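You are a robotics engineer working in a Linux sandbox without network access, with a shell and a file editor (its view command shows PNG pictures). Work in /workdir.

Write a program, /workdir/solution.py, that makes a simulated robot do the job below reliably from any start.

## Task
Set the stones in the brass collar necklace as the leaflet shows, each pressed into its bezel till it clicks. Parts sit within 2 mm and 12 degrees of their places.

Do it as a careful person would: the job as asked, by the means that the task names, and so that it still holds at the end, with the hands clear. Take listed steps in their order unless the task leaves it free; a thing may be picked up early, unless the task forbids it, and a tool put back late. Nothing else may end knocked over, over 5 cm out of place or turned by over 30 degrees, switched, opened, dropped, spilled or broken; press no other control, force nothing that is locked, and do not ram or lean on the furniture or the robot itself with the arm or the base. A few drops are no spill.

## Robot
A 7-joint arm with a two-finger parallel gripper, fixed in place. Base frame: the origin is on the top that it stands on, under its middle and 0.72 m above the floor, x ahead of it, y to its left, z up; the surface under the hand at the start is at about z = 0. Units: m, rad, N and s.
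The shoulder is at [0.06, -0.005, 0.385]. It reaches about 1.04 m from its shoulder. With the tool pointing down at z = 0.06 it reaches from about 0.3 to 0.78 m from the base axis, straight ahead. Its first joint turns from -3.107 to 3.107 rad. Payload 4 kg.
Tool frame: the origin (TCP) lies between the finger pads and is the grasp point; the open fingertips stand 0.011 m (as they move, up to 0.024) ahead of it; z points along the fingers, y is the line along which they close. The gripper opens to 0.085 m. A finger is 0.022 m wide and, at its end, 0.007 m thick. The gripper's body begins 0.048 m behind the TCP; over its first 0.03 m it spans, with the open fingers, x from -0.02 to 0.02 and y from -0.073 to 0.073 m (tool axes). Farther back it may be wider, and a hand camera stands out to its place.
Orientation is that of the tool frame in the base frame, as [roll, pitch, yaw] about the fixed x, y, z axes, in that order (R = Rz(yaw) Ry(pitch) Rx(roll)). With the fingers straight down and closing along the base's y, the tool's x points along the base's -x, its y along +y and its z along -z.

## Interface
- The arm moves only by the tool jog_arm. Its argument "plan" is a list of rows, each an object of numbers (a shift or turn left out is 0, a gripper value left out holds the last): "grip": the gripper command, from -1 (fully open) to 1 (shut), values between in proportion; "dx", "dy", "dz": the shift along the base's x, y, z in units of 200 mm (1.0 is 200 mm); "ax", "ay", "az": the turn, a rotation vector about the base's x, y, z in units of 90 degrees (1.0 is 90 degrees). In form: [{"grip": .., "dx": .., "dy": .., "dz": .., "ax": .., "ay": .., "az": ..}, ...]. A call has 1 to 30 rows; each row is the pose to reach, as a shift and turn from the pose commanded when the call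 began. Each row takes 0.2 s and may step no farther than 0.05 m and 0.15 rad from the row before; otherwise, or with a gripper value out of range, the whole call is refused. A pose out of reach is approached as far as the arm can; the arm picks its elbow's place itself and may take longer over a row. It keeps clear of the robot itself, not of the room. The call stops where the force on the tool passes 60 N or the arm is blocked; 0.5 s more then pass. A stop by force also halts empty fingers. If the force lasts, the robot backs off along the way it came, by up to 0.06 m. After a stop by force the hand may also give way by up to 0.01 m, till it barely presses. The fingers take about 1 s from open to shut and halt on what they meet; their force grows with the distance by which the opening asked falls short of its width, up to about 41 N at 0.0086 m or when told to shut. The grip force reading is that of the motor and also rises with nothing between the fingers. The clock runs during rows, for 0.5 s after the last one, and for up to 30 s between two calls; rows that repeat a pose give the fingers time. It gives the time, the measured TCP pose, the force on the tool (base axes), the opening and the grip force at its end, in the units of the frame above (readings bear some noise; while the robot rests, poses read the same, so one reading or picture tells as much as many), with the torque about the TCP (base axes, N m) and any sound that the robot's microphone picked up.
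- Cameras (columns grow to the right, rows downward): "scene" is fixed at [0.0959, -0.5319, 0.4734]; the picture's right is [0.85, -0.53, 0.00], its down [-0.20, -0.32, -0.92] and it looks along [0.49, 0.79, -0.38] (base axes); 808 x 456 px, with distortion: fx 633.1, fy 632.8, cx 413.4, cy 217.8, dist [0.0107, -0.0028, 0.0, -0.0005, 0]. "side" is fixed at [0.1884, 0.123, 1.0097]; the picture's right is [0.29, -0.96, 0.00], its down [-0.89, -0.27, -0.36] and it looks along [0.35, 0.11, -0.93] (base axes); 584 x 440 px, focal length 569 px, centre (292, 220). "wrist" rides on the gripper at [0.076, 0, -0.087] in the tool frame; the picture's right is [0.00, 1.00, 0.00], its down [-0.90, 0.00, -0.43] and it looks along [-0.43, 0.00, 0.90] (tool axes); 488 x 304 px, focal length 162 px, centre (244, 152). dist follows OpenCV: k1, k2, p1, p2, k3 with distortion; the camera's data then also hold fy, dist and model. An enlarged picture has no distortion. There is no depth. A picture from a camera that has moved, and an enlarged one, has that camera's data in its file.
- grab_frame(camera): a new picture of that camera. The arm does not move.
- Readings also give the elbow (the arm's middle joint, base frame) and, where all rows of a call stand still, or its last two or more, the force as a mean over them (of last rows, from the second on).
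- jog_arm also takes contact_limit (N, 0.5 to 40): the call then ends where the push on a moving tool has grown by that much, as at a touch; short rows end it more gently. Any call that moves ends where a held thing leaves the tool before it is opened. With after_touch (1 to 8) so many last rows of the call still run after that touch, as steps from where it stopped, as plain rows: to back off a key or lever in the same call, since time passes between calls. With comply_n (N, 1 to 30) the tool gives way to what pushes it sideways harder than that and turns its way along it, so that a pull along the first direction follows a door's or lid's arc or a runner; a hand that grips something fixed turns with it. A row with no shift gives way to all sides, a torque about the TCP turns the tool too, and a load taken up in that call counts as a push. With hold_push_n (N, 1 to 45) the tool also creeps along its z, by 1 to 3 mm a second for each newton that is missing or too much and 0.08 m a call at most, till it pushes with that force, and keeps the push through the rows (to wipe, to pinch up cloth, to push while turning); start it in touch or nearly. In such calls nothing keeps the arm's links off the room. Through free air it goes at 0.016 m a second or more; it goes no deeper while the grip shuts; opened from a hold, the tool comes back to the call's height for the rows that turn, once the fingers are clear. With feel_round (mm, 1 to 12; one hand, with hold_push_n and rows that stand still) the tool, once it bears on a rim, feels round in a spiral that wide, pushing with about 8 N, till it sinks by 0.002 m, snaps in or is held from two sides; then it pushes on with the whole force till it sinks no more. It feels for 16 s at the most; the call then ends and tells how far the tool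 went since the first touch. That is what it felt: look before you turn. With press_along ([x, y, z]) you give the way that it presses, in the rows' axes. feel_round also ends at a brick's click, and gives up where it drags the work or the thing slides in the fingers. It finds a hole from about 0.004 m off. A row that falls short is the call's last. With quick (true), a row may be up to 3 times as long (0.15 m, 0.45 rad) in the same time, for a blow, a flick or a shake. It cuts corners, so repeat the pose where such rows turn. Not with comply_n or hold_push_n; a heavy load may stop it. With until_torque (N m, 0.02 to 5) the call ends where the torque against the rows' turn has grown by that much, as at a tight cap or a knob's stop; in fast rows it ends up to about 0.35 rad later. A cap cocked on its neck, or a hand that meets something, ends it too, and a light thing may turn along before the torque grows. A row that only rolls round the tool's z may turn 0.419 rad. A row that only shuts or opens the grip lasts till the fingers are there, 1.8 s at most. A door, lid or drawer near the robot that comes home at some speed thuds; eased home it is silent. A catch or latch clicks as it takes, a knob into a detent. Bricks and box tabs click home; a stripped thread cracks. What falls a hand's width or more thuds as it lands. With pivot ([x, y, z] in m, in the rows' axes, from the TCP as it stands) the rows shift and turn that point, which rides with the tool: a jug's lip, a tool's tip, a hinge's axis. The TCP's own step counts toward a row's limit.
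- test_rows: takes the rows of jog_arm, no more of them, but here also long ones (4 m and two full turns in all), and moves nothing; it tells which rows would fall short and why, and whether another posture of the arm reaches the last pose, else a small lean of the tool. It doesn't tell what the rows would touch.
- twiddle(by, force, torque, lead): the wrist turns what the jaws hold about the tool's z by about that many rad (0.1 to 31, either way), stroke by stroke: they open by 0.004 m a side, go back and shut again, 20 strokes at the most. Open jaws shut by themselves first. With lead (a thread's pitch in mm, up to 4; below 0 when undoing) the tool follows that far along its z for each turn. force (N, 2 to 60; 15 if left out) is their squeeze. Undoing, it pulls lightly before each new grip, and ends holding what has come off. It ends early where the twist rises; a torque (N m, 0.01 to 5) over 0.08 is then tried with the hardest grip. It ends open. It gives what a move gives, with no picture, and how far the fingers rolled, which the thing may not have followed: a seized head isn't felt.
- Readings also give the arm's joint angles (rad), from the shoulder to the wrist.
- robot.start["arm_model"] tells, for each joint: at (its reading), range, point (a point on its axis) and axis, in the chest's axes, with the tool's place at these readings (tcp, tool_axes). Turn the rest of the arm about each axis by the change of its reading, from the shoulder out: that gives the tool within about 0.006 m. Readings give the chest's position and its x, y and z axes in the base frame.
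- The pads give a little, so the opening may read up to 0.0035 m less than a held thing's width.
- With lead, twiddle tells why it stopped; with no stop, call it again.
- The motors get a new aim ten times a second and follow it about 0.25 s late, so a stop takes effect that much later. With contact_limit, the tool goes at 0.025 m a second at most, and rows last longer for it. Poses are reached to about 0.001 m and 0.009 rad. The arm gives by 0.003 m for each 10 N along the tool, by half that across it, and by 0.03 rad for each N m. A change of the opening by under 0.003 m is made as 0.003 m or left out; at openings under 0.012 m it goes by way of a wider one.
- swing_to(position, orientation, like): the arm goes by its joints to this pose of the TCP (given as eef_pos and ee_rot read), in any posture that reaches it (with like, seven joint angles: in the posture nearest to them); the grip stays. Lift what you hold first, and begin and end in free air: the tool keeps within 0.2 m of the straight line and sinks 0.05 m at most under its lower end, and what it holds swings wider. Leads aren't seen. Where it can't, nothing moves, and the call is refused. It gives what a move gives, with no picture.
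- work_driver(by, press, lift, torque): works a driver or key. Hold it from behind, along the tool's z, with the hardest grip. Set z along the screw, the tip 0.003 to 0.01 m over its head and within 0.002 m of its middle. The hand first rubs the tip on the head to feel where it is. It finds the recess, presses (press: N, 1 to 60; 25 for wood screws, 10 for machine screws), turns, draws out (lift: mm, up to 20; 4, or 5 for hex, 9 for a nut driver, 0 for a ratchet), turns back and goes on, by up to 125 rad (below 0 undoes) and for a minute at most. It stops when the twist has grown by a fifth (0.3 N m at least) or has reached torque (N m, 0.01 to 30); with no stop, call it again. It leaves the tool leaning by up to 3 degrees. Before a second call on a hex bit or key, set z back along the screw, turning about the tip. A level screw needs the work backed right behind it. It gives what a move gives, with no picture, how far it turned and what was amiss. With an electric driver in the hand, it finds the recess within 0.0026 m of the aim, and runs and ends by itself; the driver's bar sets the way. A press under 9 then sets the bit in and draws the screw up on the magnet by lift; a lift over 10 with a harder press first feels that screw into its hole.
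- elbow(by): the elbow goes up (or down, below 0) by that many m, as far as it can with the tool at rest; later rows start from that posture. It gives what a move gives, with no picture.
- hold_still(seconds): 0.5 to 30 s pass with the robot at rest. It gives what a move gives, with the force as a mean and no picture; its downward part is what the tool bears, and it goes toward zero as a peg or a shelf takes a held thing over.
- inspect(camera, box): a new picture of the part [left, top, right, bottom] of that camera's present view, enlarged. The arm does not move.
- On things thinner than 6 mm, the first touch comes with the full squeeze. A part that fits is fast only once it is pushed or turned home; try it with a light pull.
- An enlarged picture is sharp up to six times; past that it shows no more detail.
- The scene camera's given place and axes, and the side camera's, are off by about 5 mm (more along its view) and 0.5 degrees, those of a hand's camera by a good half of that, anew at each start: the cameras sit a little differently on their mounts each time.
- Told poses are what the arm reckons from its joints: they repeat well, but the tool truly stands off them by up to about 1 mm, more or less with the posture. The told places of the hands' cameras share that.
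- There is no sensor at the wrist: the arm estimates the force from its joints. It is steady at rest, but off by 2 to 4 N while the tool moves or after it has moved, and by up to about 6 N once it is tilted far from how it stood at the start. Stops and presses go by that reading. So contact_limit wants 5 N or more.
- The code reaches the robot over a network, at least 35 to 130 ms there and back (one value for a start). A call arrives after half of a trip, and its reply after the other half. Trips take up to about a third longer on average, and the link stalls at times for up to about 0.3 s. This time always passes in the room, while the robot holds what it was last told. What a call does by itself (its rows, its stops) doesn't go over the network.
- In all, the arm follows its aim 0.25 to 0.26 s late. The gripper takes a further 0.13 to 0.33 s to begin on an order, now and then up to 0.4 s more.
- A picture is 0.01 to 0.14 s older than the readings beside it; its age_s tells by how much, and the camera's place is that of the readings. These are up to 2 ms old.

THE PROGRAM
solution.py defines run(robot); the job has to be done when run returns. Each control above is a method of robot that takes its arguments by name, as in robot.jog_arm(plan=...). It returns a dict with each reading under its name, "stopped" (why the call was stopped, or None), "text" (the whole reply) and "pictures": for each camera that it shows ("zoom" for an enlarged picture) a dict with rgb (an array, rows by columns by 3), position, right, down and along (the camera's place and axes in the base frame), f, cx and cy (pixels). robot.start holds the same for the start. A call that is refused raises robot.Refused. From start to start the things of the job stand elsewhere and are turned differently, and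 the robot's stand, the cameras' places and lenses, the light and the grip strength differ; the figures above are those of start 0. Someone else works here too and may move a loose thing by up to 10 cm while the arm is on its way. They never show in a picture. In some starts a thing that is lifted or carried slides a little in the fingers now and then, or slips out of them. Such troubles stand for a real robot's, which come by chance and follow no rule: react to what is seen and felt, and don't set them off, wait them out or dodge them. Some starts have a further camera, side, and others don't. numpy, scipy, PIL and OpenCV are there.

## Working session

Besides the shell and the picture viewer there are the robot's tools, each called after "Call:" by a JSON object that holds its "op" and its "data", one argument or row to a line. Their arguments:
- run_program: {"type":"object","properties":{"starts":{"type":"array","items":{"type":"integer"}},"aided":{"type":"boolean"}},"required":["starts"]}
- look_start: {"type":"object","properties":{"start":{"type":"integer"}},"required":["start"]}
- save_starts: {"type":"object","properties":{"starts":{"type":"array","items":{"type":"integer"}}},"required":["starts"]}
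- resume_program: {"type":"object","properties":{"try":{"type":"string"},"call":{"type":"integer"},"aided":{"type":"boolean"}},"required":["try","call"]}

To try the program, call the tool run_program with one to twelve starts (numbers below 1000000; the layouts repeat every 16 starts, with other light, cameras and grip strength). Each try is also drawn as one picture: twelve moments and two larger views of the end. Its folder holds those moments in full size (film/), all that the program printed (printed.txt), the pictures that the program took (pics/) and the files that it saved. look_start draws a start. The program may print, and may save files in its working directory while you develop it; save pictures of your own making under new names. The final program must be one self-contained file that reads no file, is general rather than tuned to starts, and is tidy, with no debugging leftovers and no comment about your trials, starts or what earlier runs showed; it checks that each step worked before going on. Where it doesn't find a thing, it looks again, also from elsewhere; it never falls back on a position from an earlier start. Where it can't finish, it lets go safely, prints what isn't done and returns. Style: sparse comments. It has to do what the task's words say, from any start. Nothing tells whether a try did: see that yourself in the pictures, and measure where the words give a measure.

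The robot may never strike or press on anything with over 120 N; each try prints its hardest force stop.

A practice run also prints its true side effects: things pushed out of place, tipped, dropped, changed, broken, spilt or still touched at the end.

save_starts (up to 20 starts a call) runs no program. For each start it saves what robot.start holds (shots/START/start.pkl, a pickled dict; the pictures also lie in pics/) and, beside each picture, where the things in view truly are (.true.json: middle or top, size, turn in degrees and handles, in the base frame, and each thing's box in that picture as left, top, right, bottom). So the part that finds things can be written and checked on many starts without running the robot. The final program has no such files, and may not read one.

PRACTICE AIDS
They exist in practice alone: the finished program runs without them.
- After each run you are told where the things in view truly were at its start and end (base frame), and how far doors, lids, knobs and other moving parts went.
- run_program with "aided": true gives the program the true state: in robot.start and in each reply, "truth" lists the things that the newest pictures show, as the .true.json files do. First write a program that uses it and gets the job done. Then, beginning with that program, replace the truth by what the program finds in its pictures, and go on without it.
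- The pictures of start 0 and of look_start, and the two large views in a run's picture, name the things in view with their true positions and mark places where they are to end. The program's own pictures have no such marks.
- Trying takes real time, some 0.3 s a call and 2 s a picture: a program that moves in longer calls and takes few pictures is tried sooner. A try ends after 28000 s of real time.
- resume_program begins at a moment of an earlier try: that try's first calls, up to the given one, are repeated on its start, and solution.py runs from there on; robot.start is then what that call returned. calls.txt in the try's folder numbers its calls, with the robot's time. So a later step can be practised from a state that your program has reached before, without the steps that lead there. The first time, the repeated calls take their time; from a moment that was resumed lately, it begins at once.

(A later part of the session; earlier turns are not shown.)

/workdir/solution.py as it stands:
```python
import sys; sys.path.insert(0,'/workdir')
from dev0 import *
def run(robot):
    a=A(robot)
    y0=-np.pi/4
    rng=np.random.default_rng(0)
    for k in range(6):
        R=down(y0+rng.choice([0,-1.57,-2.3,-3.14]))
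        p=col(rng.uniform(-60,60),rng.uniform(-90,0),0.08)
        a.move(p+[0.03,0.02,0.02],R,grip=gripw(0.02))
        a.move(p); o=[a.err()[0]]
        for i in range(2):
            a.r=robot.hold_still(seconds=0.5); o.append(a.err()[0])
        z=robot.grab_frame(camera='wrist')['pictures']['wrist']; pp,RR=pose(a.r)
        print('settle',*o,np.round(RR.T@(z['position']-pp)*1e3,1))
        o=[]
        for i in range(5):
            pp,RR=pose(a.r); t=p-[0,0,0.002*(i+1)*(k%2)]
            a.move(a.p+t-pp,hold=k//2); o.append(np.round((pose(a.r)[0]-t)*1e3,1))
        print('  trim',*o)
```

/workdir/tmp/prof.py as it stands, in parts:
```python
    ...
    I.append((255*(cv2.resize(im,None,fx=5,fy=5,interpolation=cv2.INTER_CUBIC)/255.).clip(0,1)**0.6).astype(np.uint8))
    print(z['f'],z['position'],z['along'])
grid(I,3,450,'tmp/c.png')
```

View /workdir/tmp/c.png

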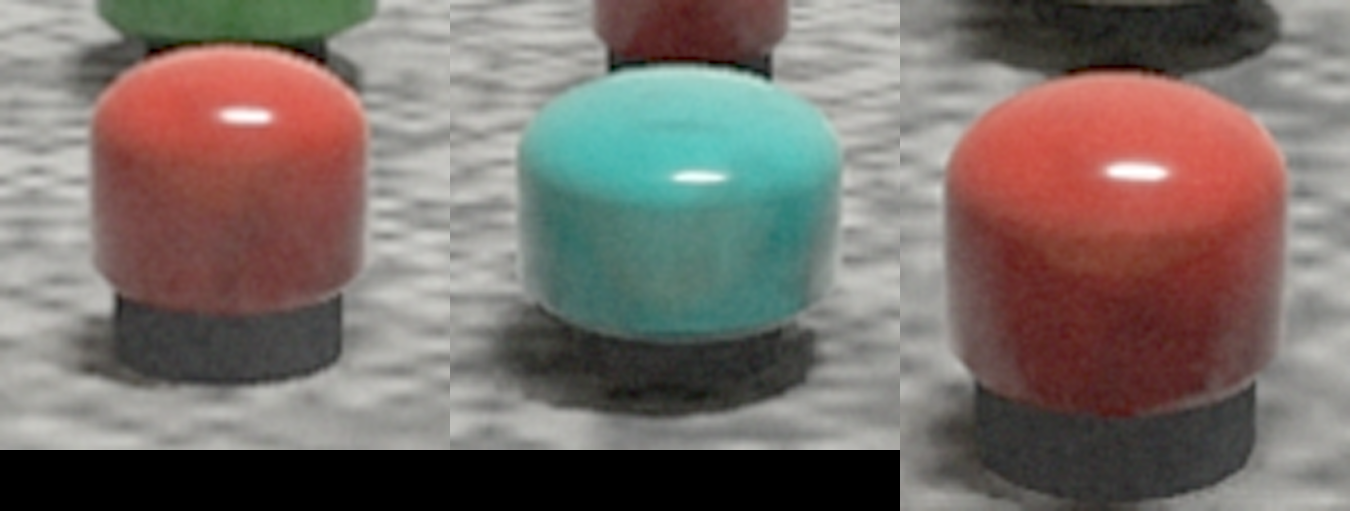

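```bash
cd /workdir; mkdir -p src; cat > src/a_model.py <<'E'
"""Sets the stones in the brass collar, in the order of the leaflet's steps."""
from dataclasses import dataclass, field
from functools import lru_cache
from itertools import product

import cv2
import numpy as np
from scipy import ndimage
from scipy.optimize import least_squares
from scipy.spatial.transform import Rotation

MM = 1e-3
UP = np.array([0.0, 0.0, 1.0])

SHAPE = {"red": "round", "white": "round", "teal": "oval", "blue": "square",
         "orange": "drop", "green": "drop"}
SYMMETRY = {"round": 0, "oval": 2, "square": 4, "drop": 1}

# The leaflet's steps: colour and bezel middle in mm. The collar's y points to the clasp.
LEAFLET = [
    [("red", -64.72, 1.83), ("white", -47.02, -15.87), ("red", -24.72, -27.23),
     ("white", 0.0, -31.15), ("red", 24.72, -27.23), ("white", 47.02, -15.87),
     ("red", 64.72, 1.83)],
    [("teal", -64.22, -39.53), ("blue", -33.75, -55.02), ("teal", 0.0, -60.40),
     ("blue", 33.75, -55.02), ("teal", 64.22, -39.53)],
    [("orange", -34.22, -88.30), ("green", 0.0, -92.47), ("orange", 34.22, -88.30)],
]
PLATE_CIRCLE = (-29.5 * MM, 87.5 * MM)
NECK_CIRCLE = (48.85 * MM, 68.0 * MM)

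# Heights over the felt.
PLATE, SEAT, BEZEL_FLOOR, RIM, POST = 2.0 * MM, 0.8 * MM, 2.8 * MM, 4.1 * MM, 3.8 * MM
TRAY_HEIGHT = 24.2 * MM
STONE_SIDE, STONE_HEIGHT = 8 * MM, 12 * MM
BEZEL_PLAY = 0.38 * MM

# Fingertips ahead of the TCP, when shut and when a stone's width apart.
TIP_SHUT, TIP = 24.4 * MM, 24.7 * MM
CAMERA_IN_TOOL = np.array([0.076, 0.0, -0.087])
MAX_OPENING = 0.085


class GiveUp(Exception):
    pass


def wrap(angle):
    return (angle + np.pi) % (2 * np.pi) - np.pi


def direction(angle):
    return np.array([np.cos(angle), np.sin(angle), 0.0])


def rot_z(angle):
    return Rotation.from_rotvec(angle * UP).as_matrix()


def place(pose, points):
    """Points of a thing at pose (x, y, z, yaw), or at each of many poses, in the base frame."""
    pose = np.asarray(pose)[..., None, :]
    c, s = np.cos(pose[..., 3]), np.sin(pose[..., 3])
    x, y, z = np.atleast_2d(points).T
    return np.stack([c * x - s * y, s * x + c * y, z + 0 * c], -1) + pose[..., :3]


def local(pose, points):
    return (np.asarray(points) - pose[:3]) @ rot_z(pose[3])


@lru_cache(None)
def outline(shape, count=48):
    """A stone's girdle and its outward normals."""
    t = (np.arange(count) + 0.5) * 2 * np.pi / count
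    c, s = np.cos(t), np.sin(t)
    if shape == "round":
        x, y = 7 * c, 7 * s
    elif shape == "oval":
        x, y = 9 * c, 12 * s
    elif shape == "square":
        x, y = 8 * np.array([c, s]) / (abs(c) ** 5 + abs(s) ** 5) ** 0.2
    else:
        u = 1 - abs(t - np.pi / 2) / (np.pi / 2)
        x = np.where(s > 0, 9 * np.sign(c) * (1 - u * u), 9 * c)
        y = np.where(s > 0, 17.3 * u, 9 * s) - 4
    points = np.c_[x, y, 0 * x] * MM
    normals = np.cross(np.roll(points, -1, 0) - np.roll(points, 1, 0), UP)
    return points, normals / np.linalg.norm(normals, axis=1)[:, None]


@lru_cache(None)
def body(shape):
    """Points on a stone's surface, from the middle of its foot."""
    girdle, normals = outline(shape)
    rings = [girdle - normals * 0.4 * MM, girdle + UP * 0.6 * MM]
    for a in np.radians([0, 15, 30, 45, 60, 75]):
        rings.append(girdle * np.cos(a) + UP * (STONE_SIDE + (STONE_HEIGHT - STONE_SIDE) * np.sin(a)))
    return np.vstack(rings)


@dataclass(eq=False)
class Bezel:
    colour: str
    at: np.ndarray
    step: int
    filled: bool = False
    done: bool = False

    @property
    def shape(self):
        return SHAPE[self.colour]


@dataclass(eq=False)
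class Stone:
    colour: str
    pose: np.ndarray
    score: float = 0.0
    tries: int = 0

    @property
    def shape(self):
        return SHAPE[self.colour]


def make_bezels():
    return [Bezel(colour, np.array([x, y, 0.0]) * MM, step)
            for step, row in enumerate(LEAFLET) for colour, x, y in row]
E
cat > src/b_vision.py <<'E'


def sample(image, uv, outside=0):
    flat = (uv - 0.5).astype(np.float32).reshape(-1, uv.shape[-2], 2)
    values = cv2.remap(image, flat, None, cv2.INTER_LINEAR, borderValue=(outside,) * 4)
    return values.reshape(uv.shape[:-1] + image.shape[2:])


def ramp(value, low, high):
    return np.clip((value - low) / (high - low), 0, 1).astype(np.float32)


class View:
    """A picture and its camera; mount corrects the told pose (shift and turn, camera axes)."""

    def __init__(self, picture, mount=np.zeros(6)):
        self.picture = picture
        self.rgb = np.asarray(picture["rgb"], np.float32)
        self.size = np.array(self.rgb.shape[1::-1])
        self.f = picture["f"]
        self.centre = np.array([picture["cx"], picture["cy"]])
        self.told = Rotation.from_matrix(np.array([picture[k] for k in ("right", "down", "along")]).T)
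        self.remount(mount)

    def remount(self, mount):
        self.p = np.asarray(self.picture["position"]) + self.told.apply(mount[:3])
        self.R = (self.told * Rotation.from_rotvec(mount[3:])).as_matrix()
        return self

    def project(self, points):
        q = (points - self.p) @ self.R
        uv = self.centre + self.f * q[..., :2] / np.maximum(q[..., 2:], 1e-3)
        return np.clip(uv, -1e4, 1e4)

    def sees(self, points, margin=2):
        uv = self.project(points)
        return np.all((uv > margin) & (uv < self.size - margin), -1)

    def scale(self, point):
        """Pixels per metre at that point."""
        return self.f / ((point - self.p) @ self.R[:, 2])

    def on_level(self, uv, z):
        ray = self.R @ np.r_[(uv - self.centre) / self.f, 1]
        return self.p + ray * (z - self.p[2]) / ray[2]

    def slopes(self, channels, sigma):
        """Gradient images, scaled so that a step of height one gives one."""
        sigma = max(sigma, 0.8)
        smooth = cv2.GaussianBlur(channels, (0, 0), sigma) * np.float32(2.5 * sigma)
        return np.gradient(smooth, axis=1), np.gradient(smooth, axis=0)


class Plan:
    """A level rectangle in a frame's axes, onto which pictures are rectified."""

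    def __init__(self, frame, x_range, y_range, cell):
        self.frame, self.cell, self.corner = frame, cell, np.array([x_range[0], y_range[0]])
        self.x, self.y = np.meshgrid(np.arange(*x_range, cell), np.arange(*y_range, cell))
        flat = np.c_[self.x.ravel(), self.y.ravel(), np.zeros(self.x.size)]
        self.points = place(frame, flat).reshape(self.x.shape + (3,))

    def draw(self, view, image):
        return sample(image, view.project(self.points))


def brass_mask(rgb):
    r, b = rgb[..., 0], rgb[..., 2]
    return np.maximum(ramp((r - b) / (r + b + 20), 0.22, 0.42), ramp(r, 170, 230))


def climb(score, start, span, counts=7, rounds=3):
    """Maximises score(poses) on a grid about start that shrinks from round to round."""
    best, span = np.array(start, float), np.array(span, float)
    axes = [np.linspace(-1, 1, n) if s else [0.0] for s, n in np.broadcast(span, counts)]
    grid = np.array(list(product(*axes)))
    for _ in range(rounds):
        poses = best + grid * span
        values = score(poses)
        best = poses[values.argmax()]
        span = span * 2.4 / (np.asarray(counts) - 1)
    return best, float(values.max())


def collar_template(plan, bezels, yaw):
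    x, y, _ = local(np.r_[0, 0, 0, yaw], plan.points).transpose(2, 0, 1)
    y = y + PLATE_CIRCLE[0]
    from_neck, from_middle = np.hypot(x, y - NECK_CIRCLE[0]), np.hypot(x, y - PLATE_CIRCLE[0])
    image = ((from_middle < PLATE_CIRCLE[1]) & (from_neck > NECK_CIRCLE[1])).astype(np.float32)
    for bezel in bezels:
        hole = place([0, 0, 0, yaw], outline(bezel.shape)[0] + bezel.at - [0, PLATE_CIRCLE[0], 0])
        corners = np.round((hole[:, :2] - plan.corner) / plan.cell * 16).astype(np.int32)
        cv2.fillConvexPoly(image, corners, 0.4 if bezel.filled else 0.0, shift=4)
    return cv2.GaussianBlur(image, (0, 0), 0.8)


def match_collar(view, bezels, felt, centre, reach, cell, yaws):
    """The collar's pose, to a cell or so, and its correlation with the picture."""
    half = 0.096
    span = (-reach - half, reach + half)
    plan = Plan(np.r_[centre[:2], felt + BEZEL_FLOOR, 0], span, span, cell)
    patch = Plan(np.zeros(4), (-half, half), (-half, half), cell)
    shine = np.sqrt(np.maximum(view.rgb @ np.float32([1, 0.5, -0.7]), 0))
    blur = max(0.3, 0.4 * cell * view.scale(plan.frame[:3]))
    image = plan.draw(view, cv2.GaussianBlur(shine, (0, 0), min(blur, 4)))
    image[~view.sees(plan.points)] = 7
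    image += np.indices(image.shape).sum(0) % 2 * np.float32(0.5)
    best = (None, -1.0)
    for yaw in yaws:
        fit = cv2.matchTemplate(image, collar_template(patch, bezels, yaw), cv2.TM_CCOEFF_NORMED)
        _, value, _, spot = cv2.minMaxLoc(fit)
        if value > best[1]:
            middle = centre[:2] + np.array(spot) * cell - reach
            origin = place(np.r_[middle, felt, yaw], [0, -PLATE_CIRCLE[0], 0])[0]
            best = (np.r_[origin, yaw], value)
    return best


def edge_response(view, slopes, poses, points, normals):
    uv = view.project(place(poses, points))
    return sum(sample(slope, uv).reshape(uv.shape[:-1] + (-1,)) * normals[:, [k]]
               for k, slope in enumerate(slopes))


def find_bezels(view, collar, bezels, reach):
    """Where the dark floors of these bezels are seen: {bezel: pixel of its middle}."""
    mask = brass_mask(view.rgb)
    scale = view.scale(place(collar, [0, PLATE_CIRCLE[0], 0])[0])
    coarse, fine = view.slopes(mask, scale * 0.9 * MM), view.slopes(mask, scale * 0.3 * MM)
    found = {}
    for bezel in bezels:
        girdle, normals = outline(bezel.shape)
        pose = np.r_[place(collar, bezel.at)[0], collar[3]]
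        # The floor is bounded by the rim's top on the near side and by the wall's foot beyond.
        near = ((local(pose, view.p) - girdle) * normals).sum(1) > 0
        edge = girdle + normals * BEZEL_PLAY + np.where(near, RIM, BEZEL_FLOOR)[:, None] * UP
        if not view.sees(place(pose, edge)).all():
            continue
        along = view.project(place(pose, edge + np.cross(UP, normals) * 0.1 * MM)) - view.project(place(pose, edge))
        outward = np.c_[-along[:, 1], along[:, 0]] / np.linalg.norm(along, axis=1)[:, None]
        for slopes, span in ((coarse, reach), (fine, 0.7 * MM)):
            def score(poses):
                return edge_response(view, slopes, poses, edge, outward).mean((1, 2))
            pose, value = climb(score, pose, [span, span, 0, 0], 9)
        response = edge_response(view, fine, pose, edge, outward)
        if np.mean(response > 0.2) > 0.7:
            found[bezel] = view.project(pose[:3] + UP * BEZEL_FLOOR)
    return found


def fit_collar(view, collar, found):
    """The collar's pose from the bezels found, and how many of them agree with it."""
    seen = np.array([view.on_level(uv, collar[2] + BEZEL_FLOOR)[:2] for uv in found.values()])
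    model = np.array([bezel.at for bezel in found])

    def misfit(xy_yaw):
        return place(np.insert(xy_yaw, 2, 0), model)[:, :2] - seen

    def residual(xy_yaw):
        return np.r_[misfit(xy_yaw).ravel() / (0.15 * MM), (xy_yaw[2] - collar[3]) / 0.01]

    best = least_squares(residual, collar[[0, 1, 3]], loss="soft_l1").x
    return np.insert(best, 2, collar[2]), int(np.sum(np.linalg.norm(misfit(best), axis=1) < 0.8 * MM))


def fit_mount(sightings, collar):
    """The wrist camera's mounting error and the collar's pose, from several views of the bezels."""
    def residual(v):
        pose = collar + np.insert(v[6:9], 2, 0) * MM
        parts = [v[:3] / 3, v[3:6] / 6, v[9:] / 0.25]
        for (view, found), sag in zip(sightings, v[9:].reshape(-1, 3)):
            points = place(pose, [bezel.at + UP * BEZEL_FLOOR for bezel in found]) + sag * MM
            error = view.remount(v[:6] * MM).project(points) - np.array(list(found.values()))
            parts.append(error.ravel() / view.scale(points.mean(0)) / (0.1 * MM))
        return np.concatenate(parts)

    v = least_squares(residual, np.zeros(9 + 3 * len(sightings)), loss="soft_l1").x
    return v[:6] * MM, collar + np.insert(v[6:9], 2, 0) * MM
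E
cat > src/c_arm.py <<'E'


def hand_axes(heading, pitch=0.0):
    """Fingers down, the camera toward heading; a positive pitch swings the fingers that way."""
    return rot_z(heading) @ np.diag([1.0, -1.0, -1.0]) @ Rotation.from_euler("y", pitch).as_matrix()


@dataclass
class Pose:
    p: np.ndarray
    heading: float
    pitch: float = 0.0

    @property
    def R(self):
        return hand_axes(self.heading, self.pitch)

    def shifted(self, by):
        return Pose(self.p + by, self.heading, self.pitch)

    def at_height(self, z):
        return Pose(np.r_[self.p[:2], z], self.heading, self.pitch)


class Arm:
    MAX_TWIST = np.radians(150)

    def __init__(self, robot):
        self.robot, self.state = robot, robot.start
        model = robot.start["arm_model"]
        chest, axes = np.array(robot.start["chest position"]), np.array(robot.start["chest axes"])
        joints = chest + np.array(model["point"] + [model["tcp"]]) @ axes
        self.shoulder = np.r_[joints[0, :2], joints[1, 2]]
        upper, fore, self.hand_length = (np.linalg.norm(joints[a] - joints[b]) for a, b in ((1, 3), (3, 5), (5, 7)))
        folded = np.sqrt(upper ** 2 + fore ** 2 + 2 * upper * fore * np.cos(model["range"][3][1]))
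        self.span = (folded + 0.02, upper + fore - 0.015)
        self.mount = np.zeros(6)
        self.grip = -1.0
        self.snaps = 0
        self.aim_p, self.aim_R = self.p, self.R

    @property
    def p(self):
        return np.array(self.state["eef_pos"], float)

    @property
    def R(self):
        return Rotation.from_euler("xyz", self.state["ee_rot"]).as_matrix()

    @property
    def pose(self):
        R = self.R
        heading = np.arctan2(R[0, 1], -R[1, 1])
        return Pose(self.p, heading, np.arctan2(R[2, 0], -R[2, 2]))

    @property
    def width(self):
        return self.state["gripper_width"]

    def wrist(self, pose):
        return pose.p - pose.R[:, 2] * self.hand_length - self.shoulder

    def twist(self, pose):
        """The camera's side as seen from the shoulder; the last joint follows it."""
        wrist = self.wrist(pose)
        return wrap(pose.heading - np.arctan2(wrist[1], wrist[0]))

    def reaches(self, pose):
        stretch = np.linalg.norm(self.wrist(pose))
        return self.span[0] < stretch < self.span[1] and abs(self.twist(pose)) < self.MAX_TWIST

    def note(self, reply):
        self.state = reply
        heard = " ".join(line for line in reply["text"].splitlines() if line.startswith("heard"))
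        self.snaps += "snap" in heard or "click" in heard

    def send(self, waypoints, **options):
        """Runs through (position, axes) waypoints; False if the arm was stopped."""
        for first in range(0, len(waypoints), 20):
            part = waypoints[first:first + 20]
            rows = []
            for p, R in part:
                turn = Rotation.from_matrix(R @ self.aim_R.T).as_rotvec()
                values = np.r_[self.grip, (p - self.aim_p) / 0.2, turn / (np.pi / 2)]
                rows.append(dict(zip(("grip", "dx", "dy", "dz", "ax", "ay", "az"), map(float, values))))
            self.note(self.robot.jog_arm(plan=rows, **options))
            self.aim_p, self.aim_R = part[-1]
            if self.state["stopped"]:
                self.aim_p, self.aim_R = self.p, self.R
                return False
        return True

    def path(self, goals, stride):
        """Waypoints through the goals, turning the way that keeps the last joint in its range."""
        start = self.pose
        start.p = self.aim_p
        last_joint = self.state["joint angles"][-1]
        twist = last_joint + wrap(self.twist(start) - last_joint)
        waypoints = []
        for goal in goals:
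            swing = wrap(goal.heading - self.twist(goal) - start.heading + twist)
            end_twist = self.twist(goal)
            if abs(wrap(goal.heading - start.heading)) < 0.05 and abs(swing) < 0.1:
                end_twist = twist + wrap(end_twist - twist)
            turn, tilt, shift = swing + end_twist - twist, goal.pitch - start.pitch, goal.p - start.p
            count = int(max(np.linalg.norm(shift) / stride, np.hypot(turn, tilt) / 0.125)) + 1
            for k in np.arange(1, count + 1) / count:
                waypoints.append((start.p + k * shift, hand_axes(start.heading + k * turn, start.pitch + k * tilt)))
            start, twist = goal, end_twist
        return waypoints

    def move(self, *goals, stride=0.04, **options):
        """Moves through free air; False if the last goal was not reached."""
        if not self.send(self.path(goals, stride), **options):
            return False
        miss = np.linalg.norm(self.p - self.aim_p)
        if miss > 2 * MM:
            self.aim_p, self.aim_R = self.p, self.R
        return miss < 4 * MM

    def nudge(self, shift, axes=None, stride=0.004, **options):
        """Shifts the commanded pose, whatever the tool bears."""
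        count = int(np.linalg.norm(shift) / stride) + 1
        axes = self.aim_R if axes is None else axes
        return self.send([(self.aim_p + shift * k / count, axes) for k in range(1, count + 1)], **options)

    def rest(self):
        self.note(self.robot.hold_still(seconds=0.5))

    def set_opening(self, opening, now=True):
        self.grip = float(np.clip(1 - 2 * opening / MAX_OPENING, -1, 1))
        if now:
            self.nudge(np.zeros(3))

    def picture(self, camera="wrist"):
        reply = self.robot.grab_frame(camera=camera)
        return View(reply["pictures"][camera], self.mount * (camera == "wrist"))

    def zoom(self, points):
        """An enlarged wrist picture that holds these points."""
        wide = View(self.robot.start["pictures"]["wrist"])
        R0 = Rotation.from_euler("xyz", self.robot.start["ee_rot"]).as_matrix()
        uv = wide.remount(self.mount).project((points - self.p) @ self.R @ R0.T + self.robot.start["eef_pos"])
        low, high = np.clip(uv.min(0), 0, wide.size), np.clip(uv.max(0), 0, wide.size)
        half = wide.size / 2 * np.clip(np.max((high - low) / wide.size), 1 / 6, 1)
        middle = np.clip((low + high) / 2, half, wide.size - half)
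        box = [int(round(v)) for v in (*(middle - half), *(middle + half))]
        return View(self.robot.inspect(camera="wrist", box=box)["pictures"]["zoom"], self.mount)
E
cat > tmp/t1.py <<'E'
import sys,time,pickle,json,glob
exec(open('src/a_model.py').read()+open('src/b_vision.py').read())
B=make_bezels()
for s in range(16):
    d=pickle.load(open(f'shots/{s}/start.pkl','rb'))
    g=[t for f in glob.glob(f'shots/{s}/pics/*.true.json') for t in json.load(open(f))['things'] if 'green' in t['name']][0]
    c=place(np.r_[g['centre'],np.radians(g['yaw'])],[0.145,0.043,0])[0]
    o=[]; t=time.time()
    for cam,p in d['pictures'].items():
        pose,v=match_collar(View(p),B,TRAY_HEIGHT,np.array([0.35,0,0]),0.7,0.003,np.radians(np.arange(0,360,6)))
        o.append('%s %.2f %4.0fmm %4.0fdeg'%(cam,v,np.linalg.norm(pose[:2]-c[:2])*1e3,np.degrees(wrap(pose[3]-np.radians(g['yaw'])))))
    print(s,' | '.join(o),round(time.time()-t,1))
E
python3 tmp/t1.py
```

```text
0 scene 0.72   17mm    3deg | wrist 0.75    6mm   -3deg | side 0.83    8mm   -3deg 1.5
1 scene 0.76   15mm    3deg | wrist 0.73    2mm    3deg | side 0.73    7mm    3deg 1.3
2 scene 0.74   18mm    3deg | wrist 0.79    6mm   -3deg | side 0.69   20mm   -3deg 1.1
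3 scene 0.87    5mm    0deg | wrist 0.57  830mm   84deg | side 0.86    7mm    0deg 1.1
4 scene 0.79    8mm    3deg | wrist 0.79    1mm   -3deg | side 0.75    4mm   -3deg 1.5
5 scene 0.73    5mm   -3deg | wrist 0.82    2mm    3deg | side 0.82    5mm    3deg 1.6
6 scene 0.74    5mm   -3deg | wrist 0.82    3mm    3deg | side 0.82    8mm   -3deg 1.6
7 scene 0.80   18mm    3deg | wrist 0.80    9mm   -3deg | side 0.77   12mm   -3deg 1.5
8 scene 0.84   14mm    0deg | wrist 0.87    2mm    0deg | side 0.84    2mm    0deg 1.4
9 scene 0.69   22mm   -3deg | wrist 0.78    7mm   -3deg | side 0.83    8mm    3deg 1.8
10 scene 0.80    8mm    3deg | wrist 0.78    1mm   -3deg | side 0.76    1mm   -3deg 1.8
11 scene 0.74   15mm   -3deg | wrist 0.78    4mm    3deg | side 0.58  756mm  171deg 1.4
12 scene 0.80    8mm    3deg | wrist 0.81    4mm   -3deg | side 0.77    3mm   -3deg 1.3
13 scene 0.82    8mm    3deg | wrist 0.79    5mm   -3deg | side 0.80    3mm   -3deg 1.3
14 scene 0.73    7mm    3deg | wrist 0.76    1mm    3deg | side 0.81    4mm   -3deg 1.2
15 scene 0.78   15mm    3deg | wrist 0.77    2mm    3deg | side 0.83    3mm    3deg 1.2
```

```bash
cd /workdir; cat > src/d_room.py <<'E'


def hand_points(opening):
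    """Points on the hull of the fingers, the gripper, the camera and the wrist, in the tool frame."""
    gap = opening / 2
    sections = [(TIP, 0.011, gap + 0.007), (0.012, 0.011, gap + 0.014), (-0.012, 0.014, gap + 0.022),
                (-0.030, 0.020, 0.062), (-0.048, 0.020, 0.073), (-0.078, 0.020, 0.073)]
    points = [(i * x, j * y, z) for z, x, y in sections for i in (-1, 1) for j in (-1, 0, 1)]
    for z in (-0.08, -0.11, -0.14, -0.2, -0.26, -0.32):
        points += [direction(a) * 0.047 + UP * z for a in np.arange(12) * np.pi / 6]
    points += product((0.05, 0.1), (-0.025, 0.025), (-0.085, -0.125))
    points += product((0.085,), (-0.05, 0.05), (-0.15, -0.21))
    return np.array(points)


def box_distance(points, low, high):
    outside = np.maximum(np.array(low) - points, points - np.array(high))
    return np.linalg.norm(np.maximum(outside, 0), axis=-1) + np.minimum(outside.max(-1), 0)


def room_clearance(pose, tray, opening):
    """The hand's least distance from the robot's stand and from the leaflet behind the tray."""
    points = pose.p + hand_points(opening) @ pose.R.T
    stand = box_distance(points, (-0.088, -0.128, 0.055), (0.126, 0.223, 0.101))
    pedestal = np.maximum(np.linalg.norm(points[:, :2] - (0.0, 0.045), axis=1) - 0.11, points[:, 2] - 0.06)
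    column = np.linalg.norm(points[:, :2] - (0.06, 0.0), axis=1) - 0.06
    pole = np.linalg.norm(points[:, :2] - (-0.05, 0.175), axis=1) - 0.06
    x, y, z = local(tray, points).T
    leaflet = np.max([(0.165 + 0.45 * z - y) * 0.9, abs(x) - 0.26, z - 0.25, y - 0.4], axis=0)
    return min(part.min() for part in (stand, pedestal, column, pole, leaflet))
E
cat > src/e_job.py <<'E'


class Setter:
    def __init__(self, robot):
        self.arm = Arm(robot)
        self.bezels = make_bezels()
        self.stones = []
        self.collar = self.tray = None

    @property
    def felt(self):
        return self.collar[2]

    def allowed(self, pose, opening=0.03, margin=0.004):
        return self.arm.reaches(pose) and room_clearance(pose, self.tray, opening) > margin

    def travel(self, goal):
        """Goes to the goal over the stones, and high over the stand or the leaflet if they are in the way."""
        arm = self.arm
        start = arm.pose
        lowest = self.felt + 0.056
        for height in (lowest, 0.16, 0.24, 0.33):
            stops = [start.at_height(max(start.p[2], height)), goal.at_height(max(goal.p[2], height)), goal]
            way = arm.path(stops[:2], 0.02)
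            if all(self.passable(p, R) for p, R in way[1:-1]):
                break
        return arm.move(*stops)

    def passable(self, p, R):
        pose = Pose(p, np.arctan2(R[0, 1], -R[1, 1]), np.arctan2(R[2, 0], -R[2, 2]))
        return room_clearance(pose, self.tray, self.arm.width) > 0.002

    def viewpoint(self, point, height, heading=None):
        """A pose from which the wrist camera looks down on the point."""
        heading = self.arm.pose.heading if heading is None else heading
        options = []
        for turn, pitch, slant in product(np.radians(np.arange(-180, 180, 20)),
                                          (0.15, 0.0, 0.35, -0.2, -0.4, -0.6), (0.0, 0.25, 0.5, 0.75)):
            if -0.1 < slant + pitch < 0.42:
                camera = point + height * (UP + np.tan(slant) * direction(heading + turn))
                pose = Pose(camera - hand_axes(heading + turn, pitch) @ CAMERA_IN_TOOL, heading + turn, pitch)
                options.append((0.3 * abs(turn) + abs(pitch - 0.1) + 4 * slant, pose))
        options.sort(key=lambda option: option[0])
        return next((pose for _, pose in options if self.allowed(pose, margin=0.012)), None)

    # The collar

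    def collar_middle(self):
        return place(self.collar, [0, -0.045, BEZEL_FLOOR])[0]

    def collar_view(self):
        rim = [direction(a) * 0.08 + [0, -0.04, 0] for a in np.arange(8) * np.pi / 4]
        return self.arm.zoom(place(self.collar, rim))

    def sight_collar(self, reach):
        """Goes over the collar's supposed place and finds it there; False if it is not there."""
        pose = self.viewpoint(self.collar_middle(), 0.24)
        if pose is None or not self.travel(pose):
            return False
        self.arm.rest()
        middle = place(self.collar, [0, PLATE_CIRCLE[0], 0])[0]
        view = self.arm.picture()
        guess, _ = match_collar(view, self.bezels, self.felt, middle, reach, 2 * MM, np.radians(np.arange(0, 360, 4)))
        before, self.collar = self.collar, guess
        if self.refine_collar(self.collar_view()):
            return True
        self.collar = before
        return False

    def refine_collar(self, view):
        middle = place(self.collar, [0, PLATE_CIRCLE[0], 0])[0]
        yaws = self.collar[3] + np.radians(np.arange(-5, 5.1, 1))
        guess, value = match_collar(view, self.bezels, self.felt, middle, 0.012, 1 * MM, yaws)
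        empty = [bezel for bezel in self.bezels if not bezel.filled]
        found = find_bezels(view, guess, empty, 3 * MM)
        trace("refine", value, len(found), guess)  #dbg
        if value < 0.55 or len(found) < 0.4 * len(empty):
            return {}
        self.collar, _ = fit_collar(view, guess, found)
        return found

    def collar_guesses(self, views):
        yaws = np.radians(np.arange(0, 360, 6))
        guesses = [match_collar(view, self.bezels, TRAY_HEIGHT, np.array([0.35, 0.0]), 0.7, 3 * MM, yaws)
                   for view in views]
        return [pose for pose, value in sorted(guesses, key=lambda guess: -guess[1]) if value > 0.5]

    def find_collar(self):
        arm = self.arm
        arm.set_opening(0.03, now=False)
        arm.move(arm.pose.at_height(max(arm.p[2], 0.36)))
        cameras = list(arm.robot.start["pictures"])
        for bearing in (None, 0.3, 1.0, -0.4, -1.1):
            if bearing is not None:
                arm.move(arm.pose.at_height(0.38), Pose(direction(bearing) * 0.5 + UP * 0.38, bearing, 0.2))
            for guess in self.collar_guesses([arm.picture(camera) for camera in cameras]):
                self.collar = self.tray = guess
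                if self.sight_collar(0.05):
                    self.tray = self.collar
                    return
        raise GiveUp("the collar was not found")

    def touch_felt(self):
        """Takes the felt's height by touch, inside the neck ring."""
        arm = self.arm
        spot = place(self.collar, [0, 0.025, TIP_SHUT])[0]
        pose = next(pose for pose in self.uprights(spot + UP * 0.012, arm.pose.heading) if self.allowed(pose))
        arm.set_opening(0.0, now=False)
        self.travel(pose.shifted(UP * 0.03))
        for _ in range(6):
            if arm.nudge(-UP * 0.02, stride=0.002, contact_limit=6):
                continue
            before = arm.p[2]
            arm.nudge(-UP * 0.004)
            if before - arm.p[2] < 1.5 * MM:
                level = arm.p[2] - TIP_SHUT
                trace("felt", level, arm.state["force"])  #dbg
                arm.nudge(UP * 0.03, stride=0.02)
                self.collar, self.tray = (np.r_[pose[:2], level, pose[3]] for pose in (self.collar, self.tray))
                return
        raise GiveUp("the felt was not felt")

    @staticmethod
    def uprights(p, heading):
        turns = sorted(np.radians(np.arange(-180, 180, 15)), key=abs)
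        return [Pose(p, heading + turn) for turn in turns]

    def calibrate(self):
        """Finds how the wrist camera sits on its mount by viewing the bezels from all round."""
        arm = self.arm
        arm.set_opening(0.03, now=False)
        middle = self.collar_middle()
        bearing = np.arctan2(*(middle - arm.shoulder)[1::-1])
        rounds = list(zip(np.radians([130, 95, 50, 0, -45, -85, -125]),
                          (0.13, 0.19, 0.125, 0.13, 0.2, 0.125, 0.13), (0, 0.25, 0, 0.2, -0.2, 0, 0)))
        sightings = []
        for twist, height, pitch in rounds[::1 if arm.twist(arm.pose) > 0 else -1]:
            heading = bearing + twist
            camera = middle + height * (UP + np.tan(0.15 - pitch) * direction(heading))
            pose = Pose(camera - hand_axes(heading, pitch) @ CAMERA_IN_TOOL, heading, pitch)
            if self.allowed(pose) and self.travel(pose):
                arm.rest()
                view = self.collar_view()
                found = self.refine_collar(view)
                trace("cam", arm.R.T @ (view.picture["position"] - arm.p) * 1e3, (Rotation.from_matrix(arm.R).inv() * view.told).as_rotvec() * 1e3)  #dbg
                if found:
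                    sightings.append((view, found))
        if len(sightings) < 3:
            raise GiveUp("the bezels could not be made out")
        for _ in range(2):
            arm.mount, self.collar = fit_mount(sightings, self.collar)
            empty = [bezel for bezel in self.bezels if not bezel.filled]
            sightings = [(view, find_bezels(view.remount(arm.mount), self.collar, empty, 2 * MM) or found)
                         for view, found in sightings]
        self.tray = self.collar
        trace("mount", arm.mount * 1e3, "collar", self.collar * 1e3)  #dbg
        for view, found in sightings:  #dbg
            c, n = fit_collar(view, self.collar, found); trace("  view", len(found), n, (c - self.collar) * 1e3)  #dbg
E
cat > src/z_dbg.py <<'E'


import pickle, time
np.set_printoptions(precision=2, suppress=True, linewidth=200)
_log = open("log.txt", "w")
def trace(*a):
    print(*[round(float(x), 4) if isinstance(x, (float, np.floating)) else x for x in a], file=_log, flush=True)
E
cat > src/x1.py <<'E'


def run(robot):
    job = Setter(robot); arm = job.arm
    job.find_collar(); job.touch_felt(); job.calibrate()
    D = []
    for x, y in ((-0.2, -0.04), (0, -0.04), (0.2, -0.04), (0.24, -0.16)):
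        c = place(job.tray, [x, y, 0.01])[0]
        pose = job.viewpoint(c, 0.2)
        ok = job.travel(pose); arm.rest()
        trace("tile", x, y, ok, pose, arm.state["joint angles"])
        D.append((c, arm.zoom(c + np.array([direction(a) * 0.1 for a in np.arange(8) * np.pi / 4])).picture))
    pickle.dump((arm.mount, job.collar, D), open("tiles.pkl", "wb"))
    rng = np.random.default_rng(0)
    for k in range(4):
        pose = Pose(place(job.collar, [rng.uniform(-0.06, 0.06), rng.uniform(-0.09, 0), 0.06])[0], job.collar[3] + rng.choice([1.57, -1.57, 3.14]))
        job.travel(pose); arm.rest(); o = [(arm.p - pose.p) * 1e3]
        for i in range(5):
            t = pose.p - UP * 0.002 * (i + 1) * (k % 2)
            arm.nudge(t - arm.p)
            if k // 2: arm.rest()
            o.append((arm.p - t) * 1e3)
        trace("trim", *o)
E
cat > build.sh <<'E'
#!/bin/bash
cd /workdir; cat src/[a-f]_*.py src/z_dbg.py ${1:-src/g_run.py} > solution.py
E
chmod +x build.sh; ./build.sh src/x1.py
```

```text
(no output)
```

Call:
{"op": "run_program", "data": {
  "starts": [8,2]
}}

```text
start 8: the program ran to its end; ended at 99 s after 85 calls; force stops 0; side effects: none; picture: runs/010_start8/film.png
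truly, at the start (base frame, m): red round stone middle [0.142, 0.529, 0.034], turned -90.0 degrees; white round stone middle [0.202, 0.239, 0.034], turned -90.0 degrees; red round stone middle [0.142, 0.184, 0.034], turned -90.0 degrees; white round stone middle [0.262, 0.584, 0.034], turned -90.0 degrees; red round stone middle [0.202, 0.584, 0.034], turned -90.0 degrees; white round stone middle [0.142, 0.639, 0.034], turned -90.0 degrees; red round stone middle [0.262, 0.184, 0.034], turned -90.0 degrees; teal oval stone middle [0.142, 0.129, 0.034], turned -90.0 degrees; blue square stone middle [0.202, 0.184, 0.034], turned -90.0 degrees; teal oval stone middle [0.142, 0.584, 0.034], turned -90.0 degrees; blue square stone middle [0.262, 0.639, 0.034], turned -90.0 degrees; teal oval stone middle [0.202, 0.639, 0.034], turned -90.0 degrees; orange drop stone middle [0.142, 0.239, 0.034], turned -90.0 degrees; green drop stone middle [0.202, 0.529, 0.034], turned -90.0 degrees; orange drop stone middle [0.202, 0.129, 0.034], turned -90.0 degrees; brass collar middle [0.245, 0.384, 0.027], turned -90.0 degrees
truly, at the end (base frame, m): red round stone middle [0.142, 0.529, 0.034], turned -90.0 degrees; white round stone middle [0.202, 0.239, 0.034], turned -90.0 degrees; red round stone middle [0.142, 0.184, 0.034], turned -90.0 degrees; white round stone middle [0.262, 0.584, 0.034], turned -90.0 degrees; red round stone middle [0.202, 0.584, 0.034], turned -90.0 degrees; white round stone middle [0.142, 0.639, 0.034], turned -90.0 degrees; red round stone middle [0.262, 0.184, 0.034], turned -90.0 degrees; teal oval stone middle [0.142, 0.129, 0.034], turned -90.0 degrees; blue square stone middle [0.202, 0.184, 0.034], turned -90.0 degrees; teal oval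 stone middle [0.142, 0.584, 0.034], turned -90.0 degrees; blue square stone middle [0.262, 0.639, 0.034], turned -90.0 degrees; teal oval stone middle [0.202, 0.639, 0.034], turned -90.0 degrees; orange drop stone middle [0.142, 0.239, 0.034], turned -90.0 degrees; green drop stone middle [0.202, 0.529, 0.034], turned -90.0 degrees; orange drop stone middle [0.202, 0.129, 0.034], turned -90.0 degrees; brass collar middle [0.245, 0.384, 0.027], turned -90.0 degrees

start 2: the program ran to its end; ended at 96 s after 85 calls; force stops 0; side effects: none; picture: runs/010_start2/film.png
truly, at the start (base frame, m): red round stone middle [0.581, 0.38, 0.034], turned -135.0 degrees; white round stone middle [0.418, 0.132, 0.034], turned -135.0 degrees; red round stone middle [0.337, 0.136, 0.034], turned -135.0 degrees; white round stone middle [0.704, 0.334, 0.034], turned -135.0 degrees; red round stone middle [0.662, 0.376, 0.034], turned -135.0 degrees; white round stone middle [0.658, 0.457, 0.034], turned -135.0 degrees; red round stone middle [0.421, 0.051, 0.034], turned -135.0 degrees; teal oval stone middle [0.298, 0.097, 0.034], turned -135.0 degrees; blue square stone middle [0.379, 0.093, 0.034], turned -135.0 degrees; teal oval stone middle [0.62, 0.418, 0.034], turned -135.0 degrees; blue square stone middle [0.743, 0.372, 0.034], turned -135.0 degrees; teal oval stone middle [0.701, 0.415, 0.034], turned -135.0 degrees; orange drop stone middle [0.376, 0.175, 0.034], turned -135.0 degrees; green drop stone middle [0.623, 0.337, 0.034], turned -135.0 degrees; orange drop stone middle [0.34, 0.054, 0.034], turned -135.0 degrees; brass collar middle [0.551, 0.204, 0.027], turned -135.0 degrees
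truly, at the end (base frame, m): red round stone middle [0.581, 0.38, 0.034], turned -135.0 degrees; white round stone middle [0.418, 0.132, 0.034], turned -135.0 degrees; red round stone middle [0.337, 0.136, 0.034], turned -135.0 degrees; white round stone middle [0.704, 0.334, 0.034], turned -135.0 degrees; red round stone middle [0.662, 0.376, 0.034], turned -135.0 degrees; white round stone middle [0.658, 0.457, 0.034], turned -135.0 degrees; red round stone middle [0.421, 0.051, 0.034], turned -135.0 degrees; teal oval stone middle [0.298, 0.097, 0.034], turned -135.0 degrees; blue square stone middle [0.379, 0.093, 0.034], turned -135.0 degrees; teal oval stone middle [0.62, 0.418, 0.034], turned -135.0 degrees; blue square stone middle [0.743, 0.372, 0.034], turned -135.0 degrees; teal oval stone middle [0.701, 0.415, 0.034], turned -135.0 degrees; orange drop stone middle [0.376, 0.175, 0.034], turned -135.0 degrees; green drop stone middle [0.623, 0.337, 0.034], turned -135.0 degrees; orange drop stone middle [0.34, 0.054, 0.034], turned -135.0 degrees; brass collar middle [0.551, 0.204, 0.027], turned -135.0 degrees
```

```bash
cd /workdir; for D in $(ls -d runs/* | tail -2); do echo $D; grep -v refine $D/log.txt; grep refine $D/log.txt | cut -d' ' -f2,3 | tr '\n' ';'; done
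```

```text
runs/010_start2
felt 0.0233 [-3.2, -0.7, 9.5]
cam [ 75.75   0.11 -87.63] [-349.8  -347.66 1539.62]
cam [ 76.23   0.77 -87.88] [-347.93 -348.32 1541.77]
cam [ 76.26   0.6  -87.73] [-349.61 -347.83 1540.18]
cam [ 76.91   0.34 -87.52] [-348.38 -347.73 1540.04]
cam [ 76.63   0.02 -87.96] [-347.71 -347.18 1541.02]
cam [ 76.89  -0.51 -87.75] [-347.74 -348.8  1541.02]
cam [ 76.38  -0.46 -87.71] [-348.12 -349.48 1541.25]
mount [-0.82  0.4  -0.39 -6.78 -4.29  2.44] collar [ 551.66  203.4    23.3  3921.03]
  view 10 9 [-0.04  0.17  0.   -0.13]
  view 13 13 [-0.08  0.01  0.   -0.04]
  view 6 6 [-0.34 -0.11  0.   -0.01]
  view 8 7 [0.15 0.08 0.   0.06]
  view 5 4 [-0.33  0.36  0.   -0.42]
  view 6 5 [-0.09 -0.56  0.   -7.8 ]
tile -0.2 -0.04 True Pose(p=array([0.63, 0.42, 0.14]), heading=np.float64(-1.0048746698050253), pitch=0.15) [0.833, 1.335, 0.731, 0.449, -0.565, 1.461, -1.559]
tile 0 -0.04 True Pose(p=array([0.49, 0.28, 0.14]), heading=np.float64(-1.0064737776773327), pitch=0.15) [1.11, 0.925, 0.761, 1.609, -0.592, 0.86, -1.182]
tile 0.2 -0.04 True Pose(p=array([0.35, 0.14, 0.14]), heading=np.float64(-1.0064737776773327), pitch=0.15) [1.091, 0.637, 0.672, 2.29, -0.653, 0.391, -0.918]
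tile 0.24 -0.16 True Pose(p=array([0.24, 0.2 , 0.14]), heading=np.float64(-1.0064737776773327), pitch=0.15) [1.529, 0.611, 0.712, 2.409, -0.712, 0.379, -1.229]
trim [-0.17  0.31 -0.1 ] [-0.17  0.31 -0.1 ] [-0.17  0.31 -0.1 ] [-0.17 -1.19 -0.1 ] [0.73 0.01 0.2 ] [-0.37  0.11  0.1 ]
trim [-0.61  0.07 -0.4 ] [ 0.59 -0.13  0.8 ] [-0.51  0.07 -0.9 ] [-0.01  0.17  0.2 ] [-0.01 -0.03 -0.5 ] [-0.21  0.17  0.8 ]
trim [-0.34  0.03  0.2 ] [-0.24  0.03  0.2 ] [-0.24 -0.07 -0.9 ] [ 0.66 -0.07  0.1 ] [-0.44 -0.27  0.1 ] [-0.44 -0.27  0.1 ]
trim [-0.63  0.13 -0.2 ] [ 0.37  0.23 -0.1 ] [-0.43  0.13  0.  ] [-0.33  0.13 -0.1 ] [-0.03 -0.17  0.7 ] [ 0.27  0.13 -0.3 ]
0.8758 13;0.7909 9;0.8898 12;0.7392 6;0.6869 8;0.8401 7;0.7778 6;0.6913 3;runs/010_start8
felt 0.0232 [-1.0, -1.0, 10.2]
cam [ 76.7    0.57 -87.7 ] [-348.08 -349.38 1541.87]
cam [ 77.14   0.25 -87.43] [-347.33 -348.45 1543.46]
cam [ 77.01  -0.16 -87.75] [-347.04 -349.99 1542.11]
cam [ 76.45  -0.57 -87.63] [-349.48 -349.65 1541.01]
cam [ 75.81  -0.35 -87.52] [-349.04 -350.59 1542.64]
cam [ 75.84  -0.37 -87.35] [-350.09 -349.52 1542.55]
cam [ 75.58   0.14 -87.55] [-348.93 -348.4  1543.22]
mount [ 0.56 -2.89  0.08 -3.23  1.81  2.32] collar [ 244.41  384.25   23.2  4711.63]
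  view 5 5 [ 0.   -0.02  0.    0.5 ]
  view 11 10 [-0.29 -0.06  0.   -0.84]
  view 5 4 [0.37 0.22 0.   0.99]
  view 5 4 [-0.42 -0.5   0.   -0.22]
tile -0.2 -0.04 True Pose(p=array([0.17, 0.64, 0.14]), heading=np.float64(-0.9630011853065281), pitch=0.15) [1.747, 1.274, 1.009, 0.822, -0.833, 1.459, -2.053]
tile 0 -0.04 True Pose(p=array([0.17, 0.44, 0.14]), heading=np.float64(-0.9667682975965547), pitch=0.15) [1.913, 0.908, 0.859, 1.752, -0.674, 0.923, -1.752]
tile 0.2 -0.04 True Pose(p=array([0.17, 0.24, 0.14]), heading=np.float64(-0.9669114349442), pitch=0.15) [1.85, 0.642, 0.799, 2.4, -0.77, 0.463, -1.384]
tile 0.24 -0.16 True Pose(p=array([0.09, 0.15, 0.18]), heading=np.float64(0.7784166448761952), pitch=-0.4) [0.255, 1.253, -1.635, 2.414, 0.913, 1.274, -1.777]
trim [ 0.12 -0.66 -0.3 ] [-0.38  0.44 -0.4 ] [ 0.92 -0.46  0.6 ] [-0.38  0.44 -0.5 ] [-0.28  0.44  0.4 ] [-0.08 -0.66  0.7 ]
trim [ 0.25 -0.18 -0.1 ] [-0.05  0.12 -0.2 ] [-0.35 -0.18 -0.5 ] [0.05 0.02 0.6 ] [0.05 0.22 0.1 ] [-0.15  0.02 -0.3 ]
trim [-0.27  0.05 -0.1 ] [-0.27  0.05 -0.1 ] [ 0.43 -0.25 -0.2 ] [ 0.43 -0.25 -0.2 ] [-0.37 -0.35  0.8 ] [ 0.23  0.95 -0.2 ]
trim [ 0.04 -0.62 -0.1 ] [ 0.64  0.48 -0.2 ] [-0.26 -0.62  0.4 ] [-0.46  0.48  0.1 ] [ 0.64 -0.02  0.  ] [-0.16 -0.52  0.  ]
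0.9054 9;0.8254 9;0.8998 11;0.7465 5;0.7354 6;0.853 10;0.7916 3;0.7316 4;
```

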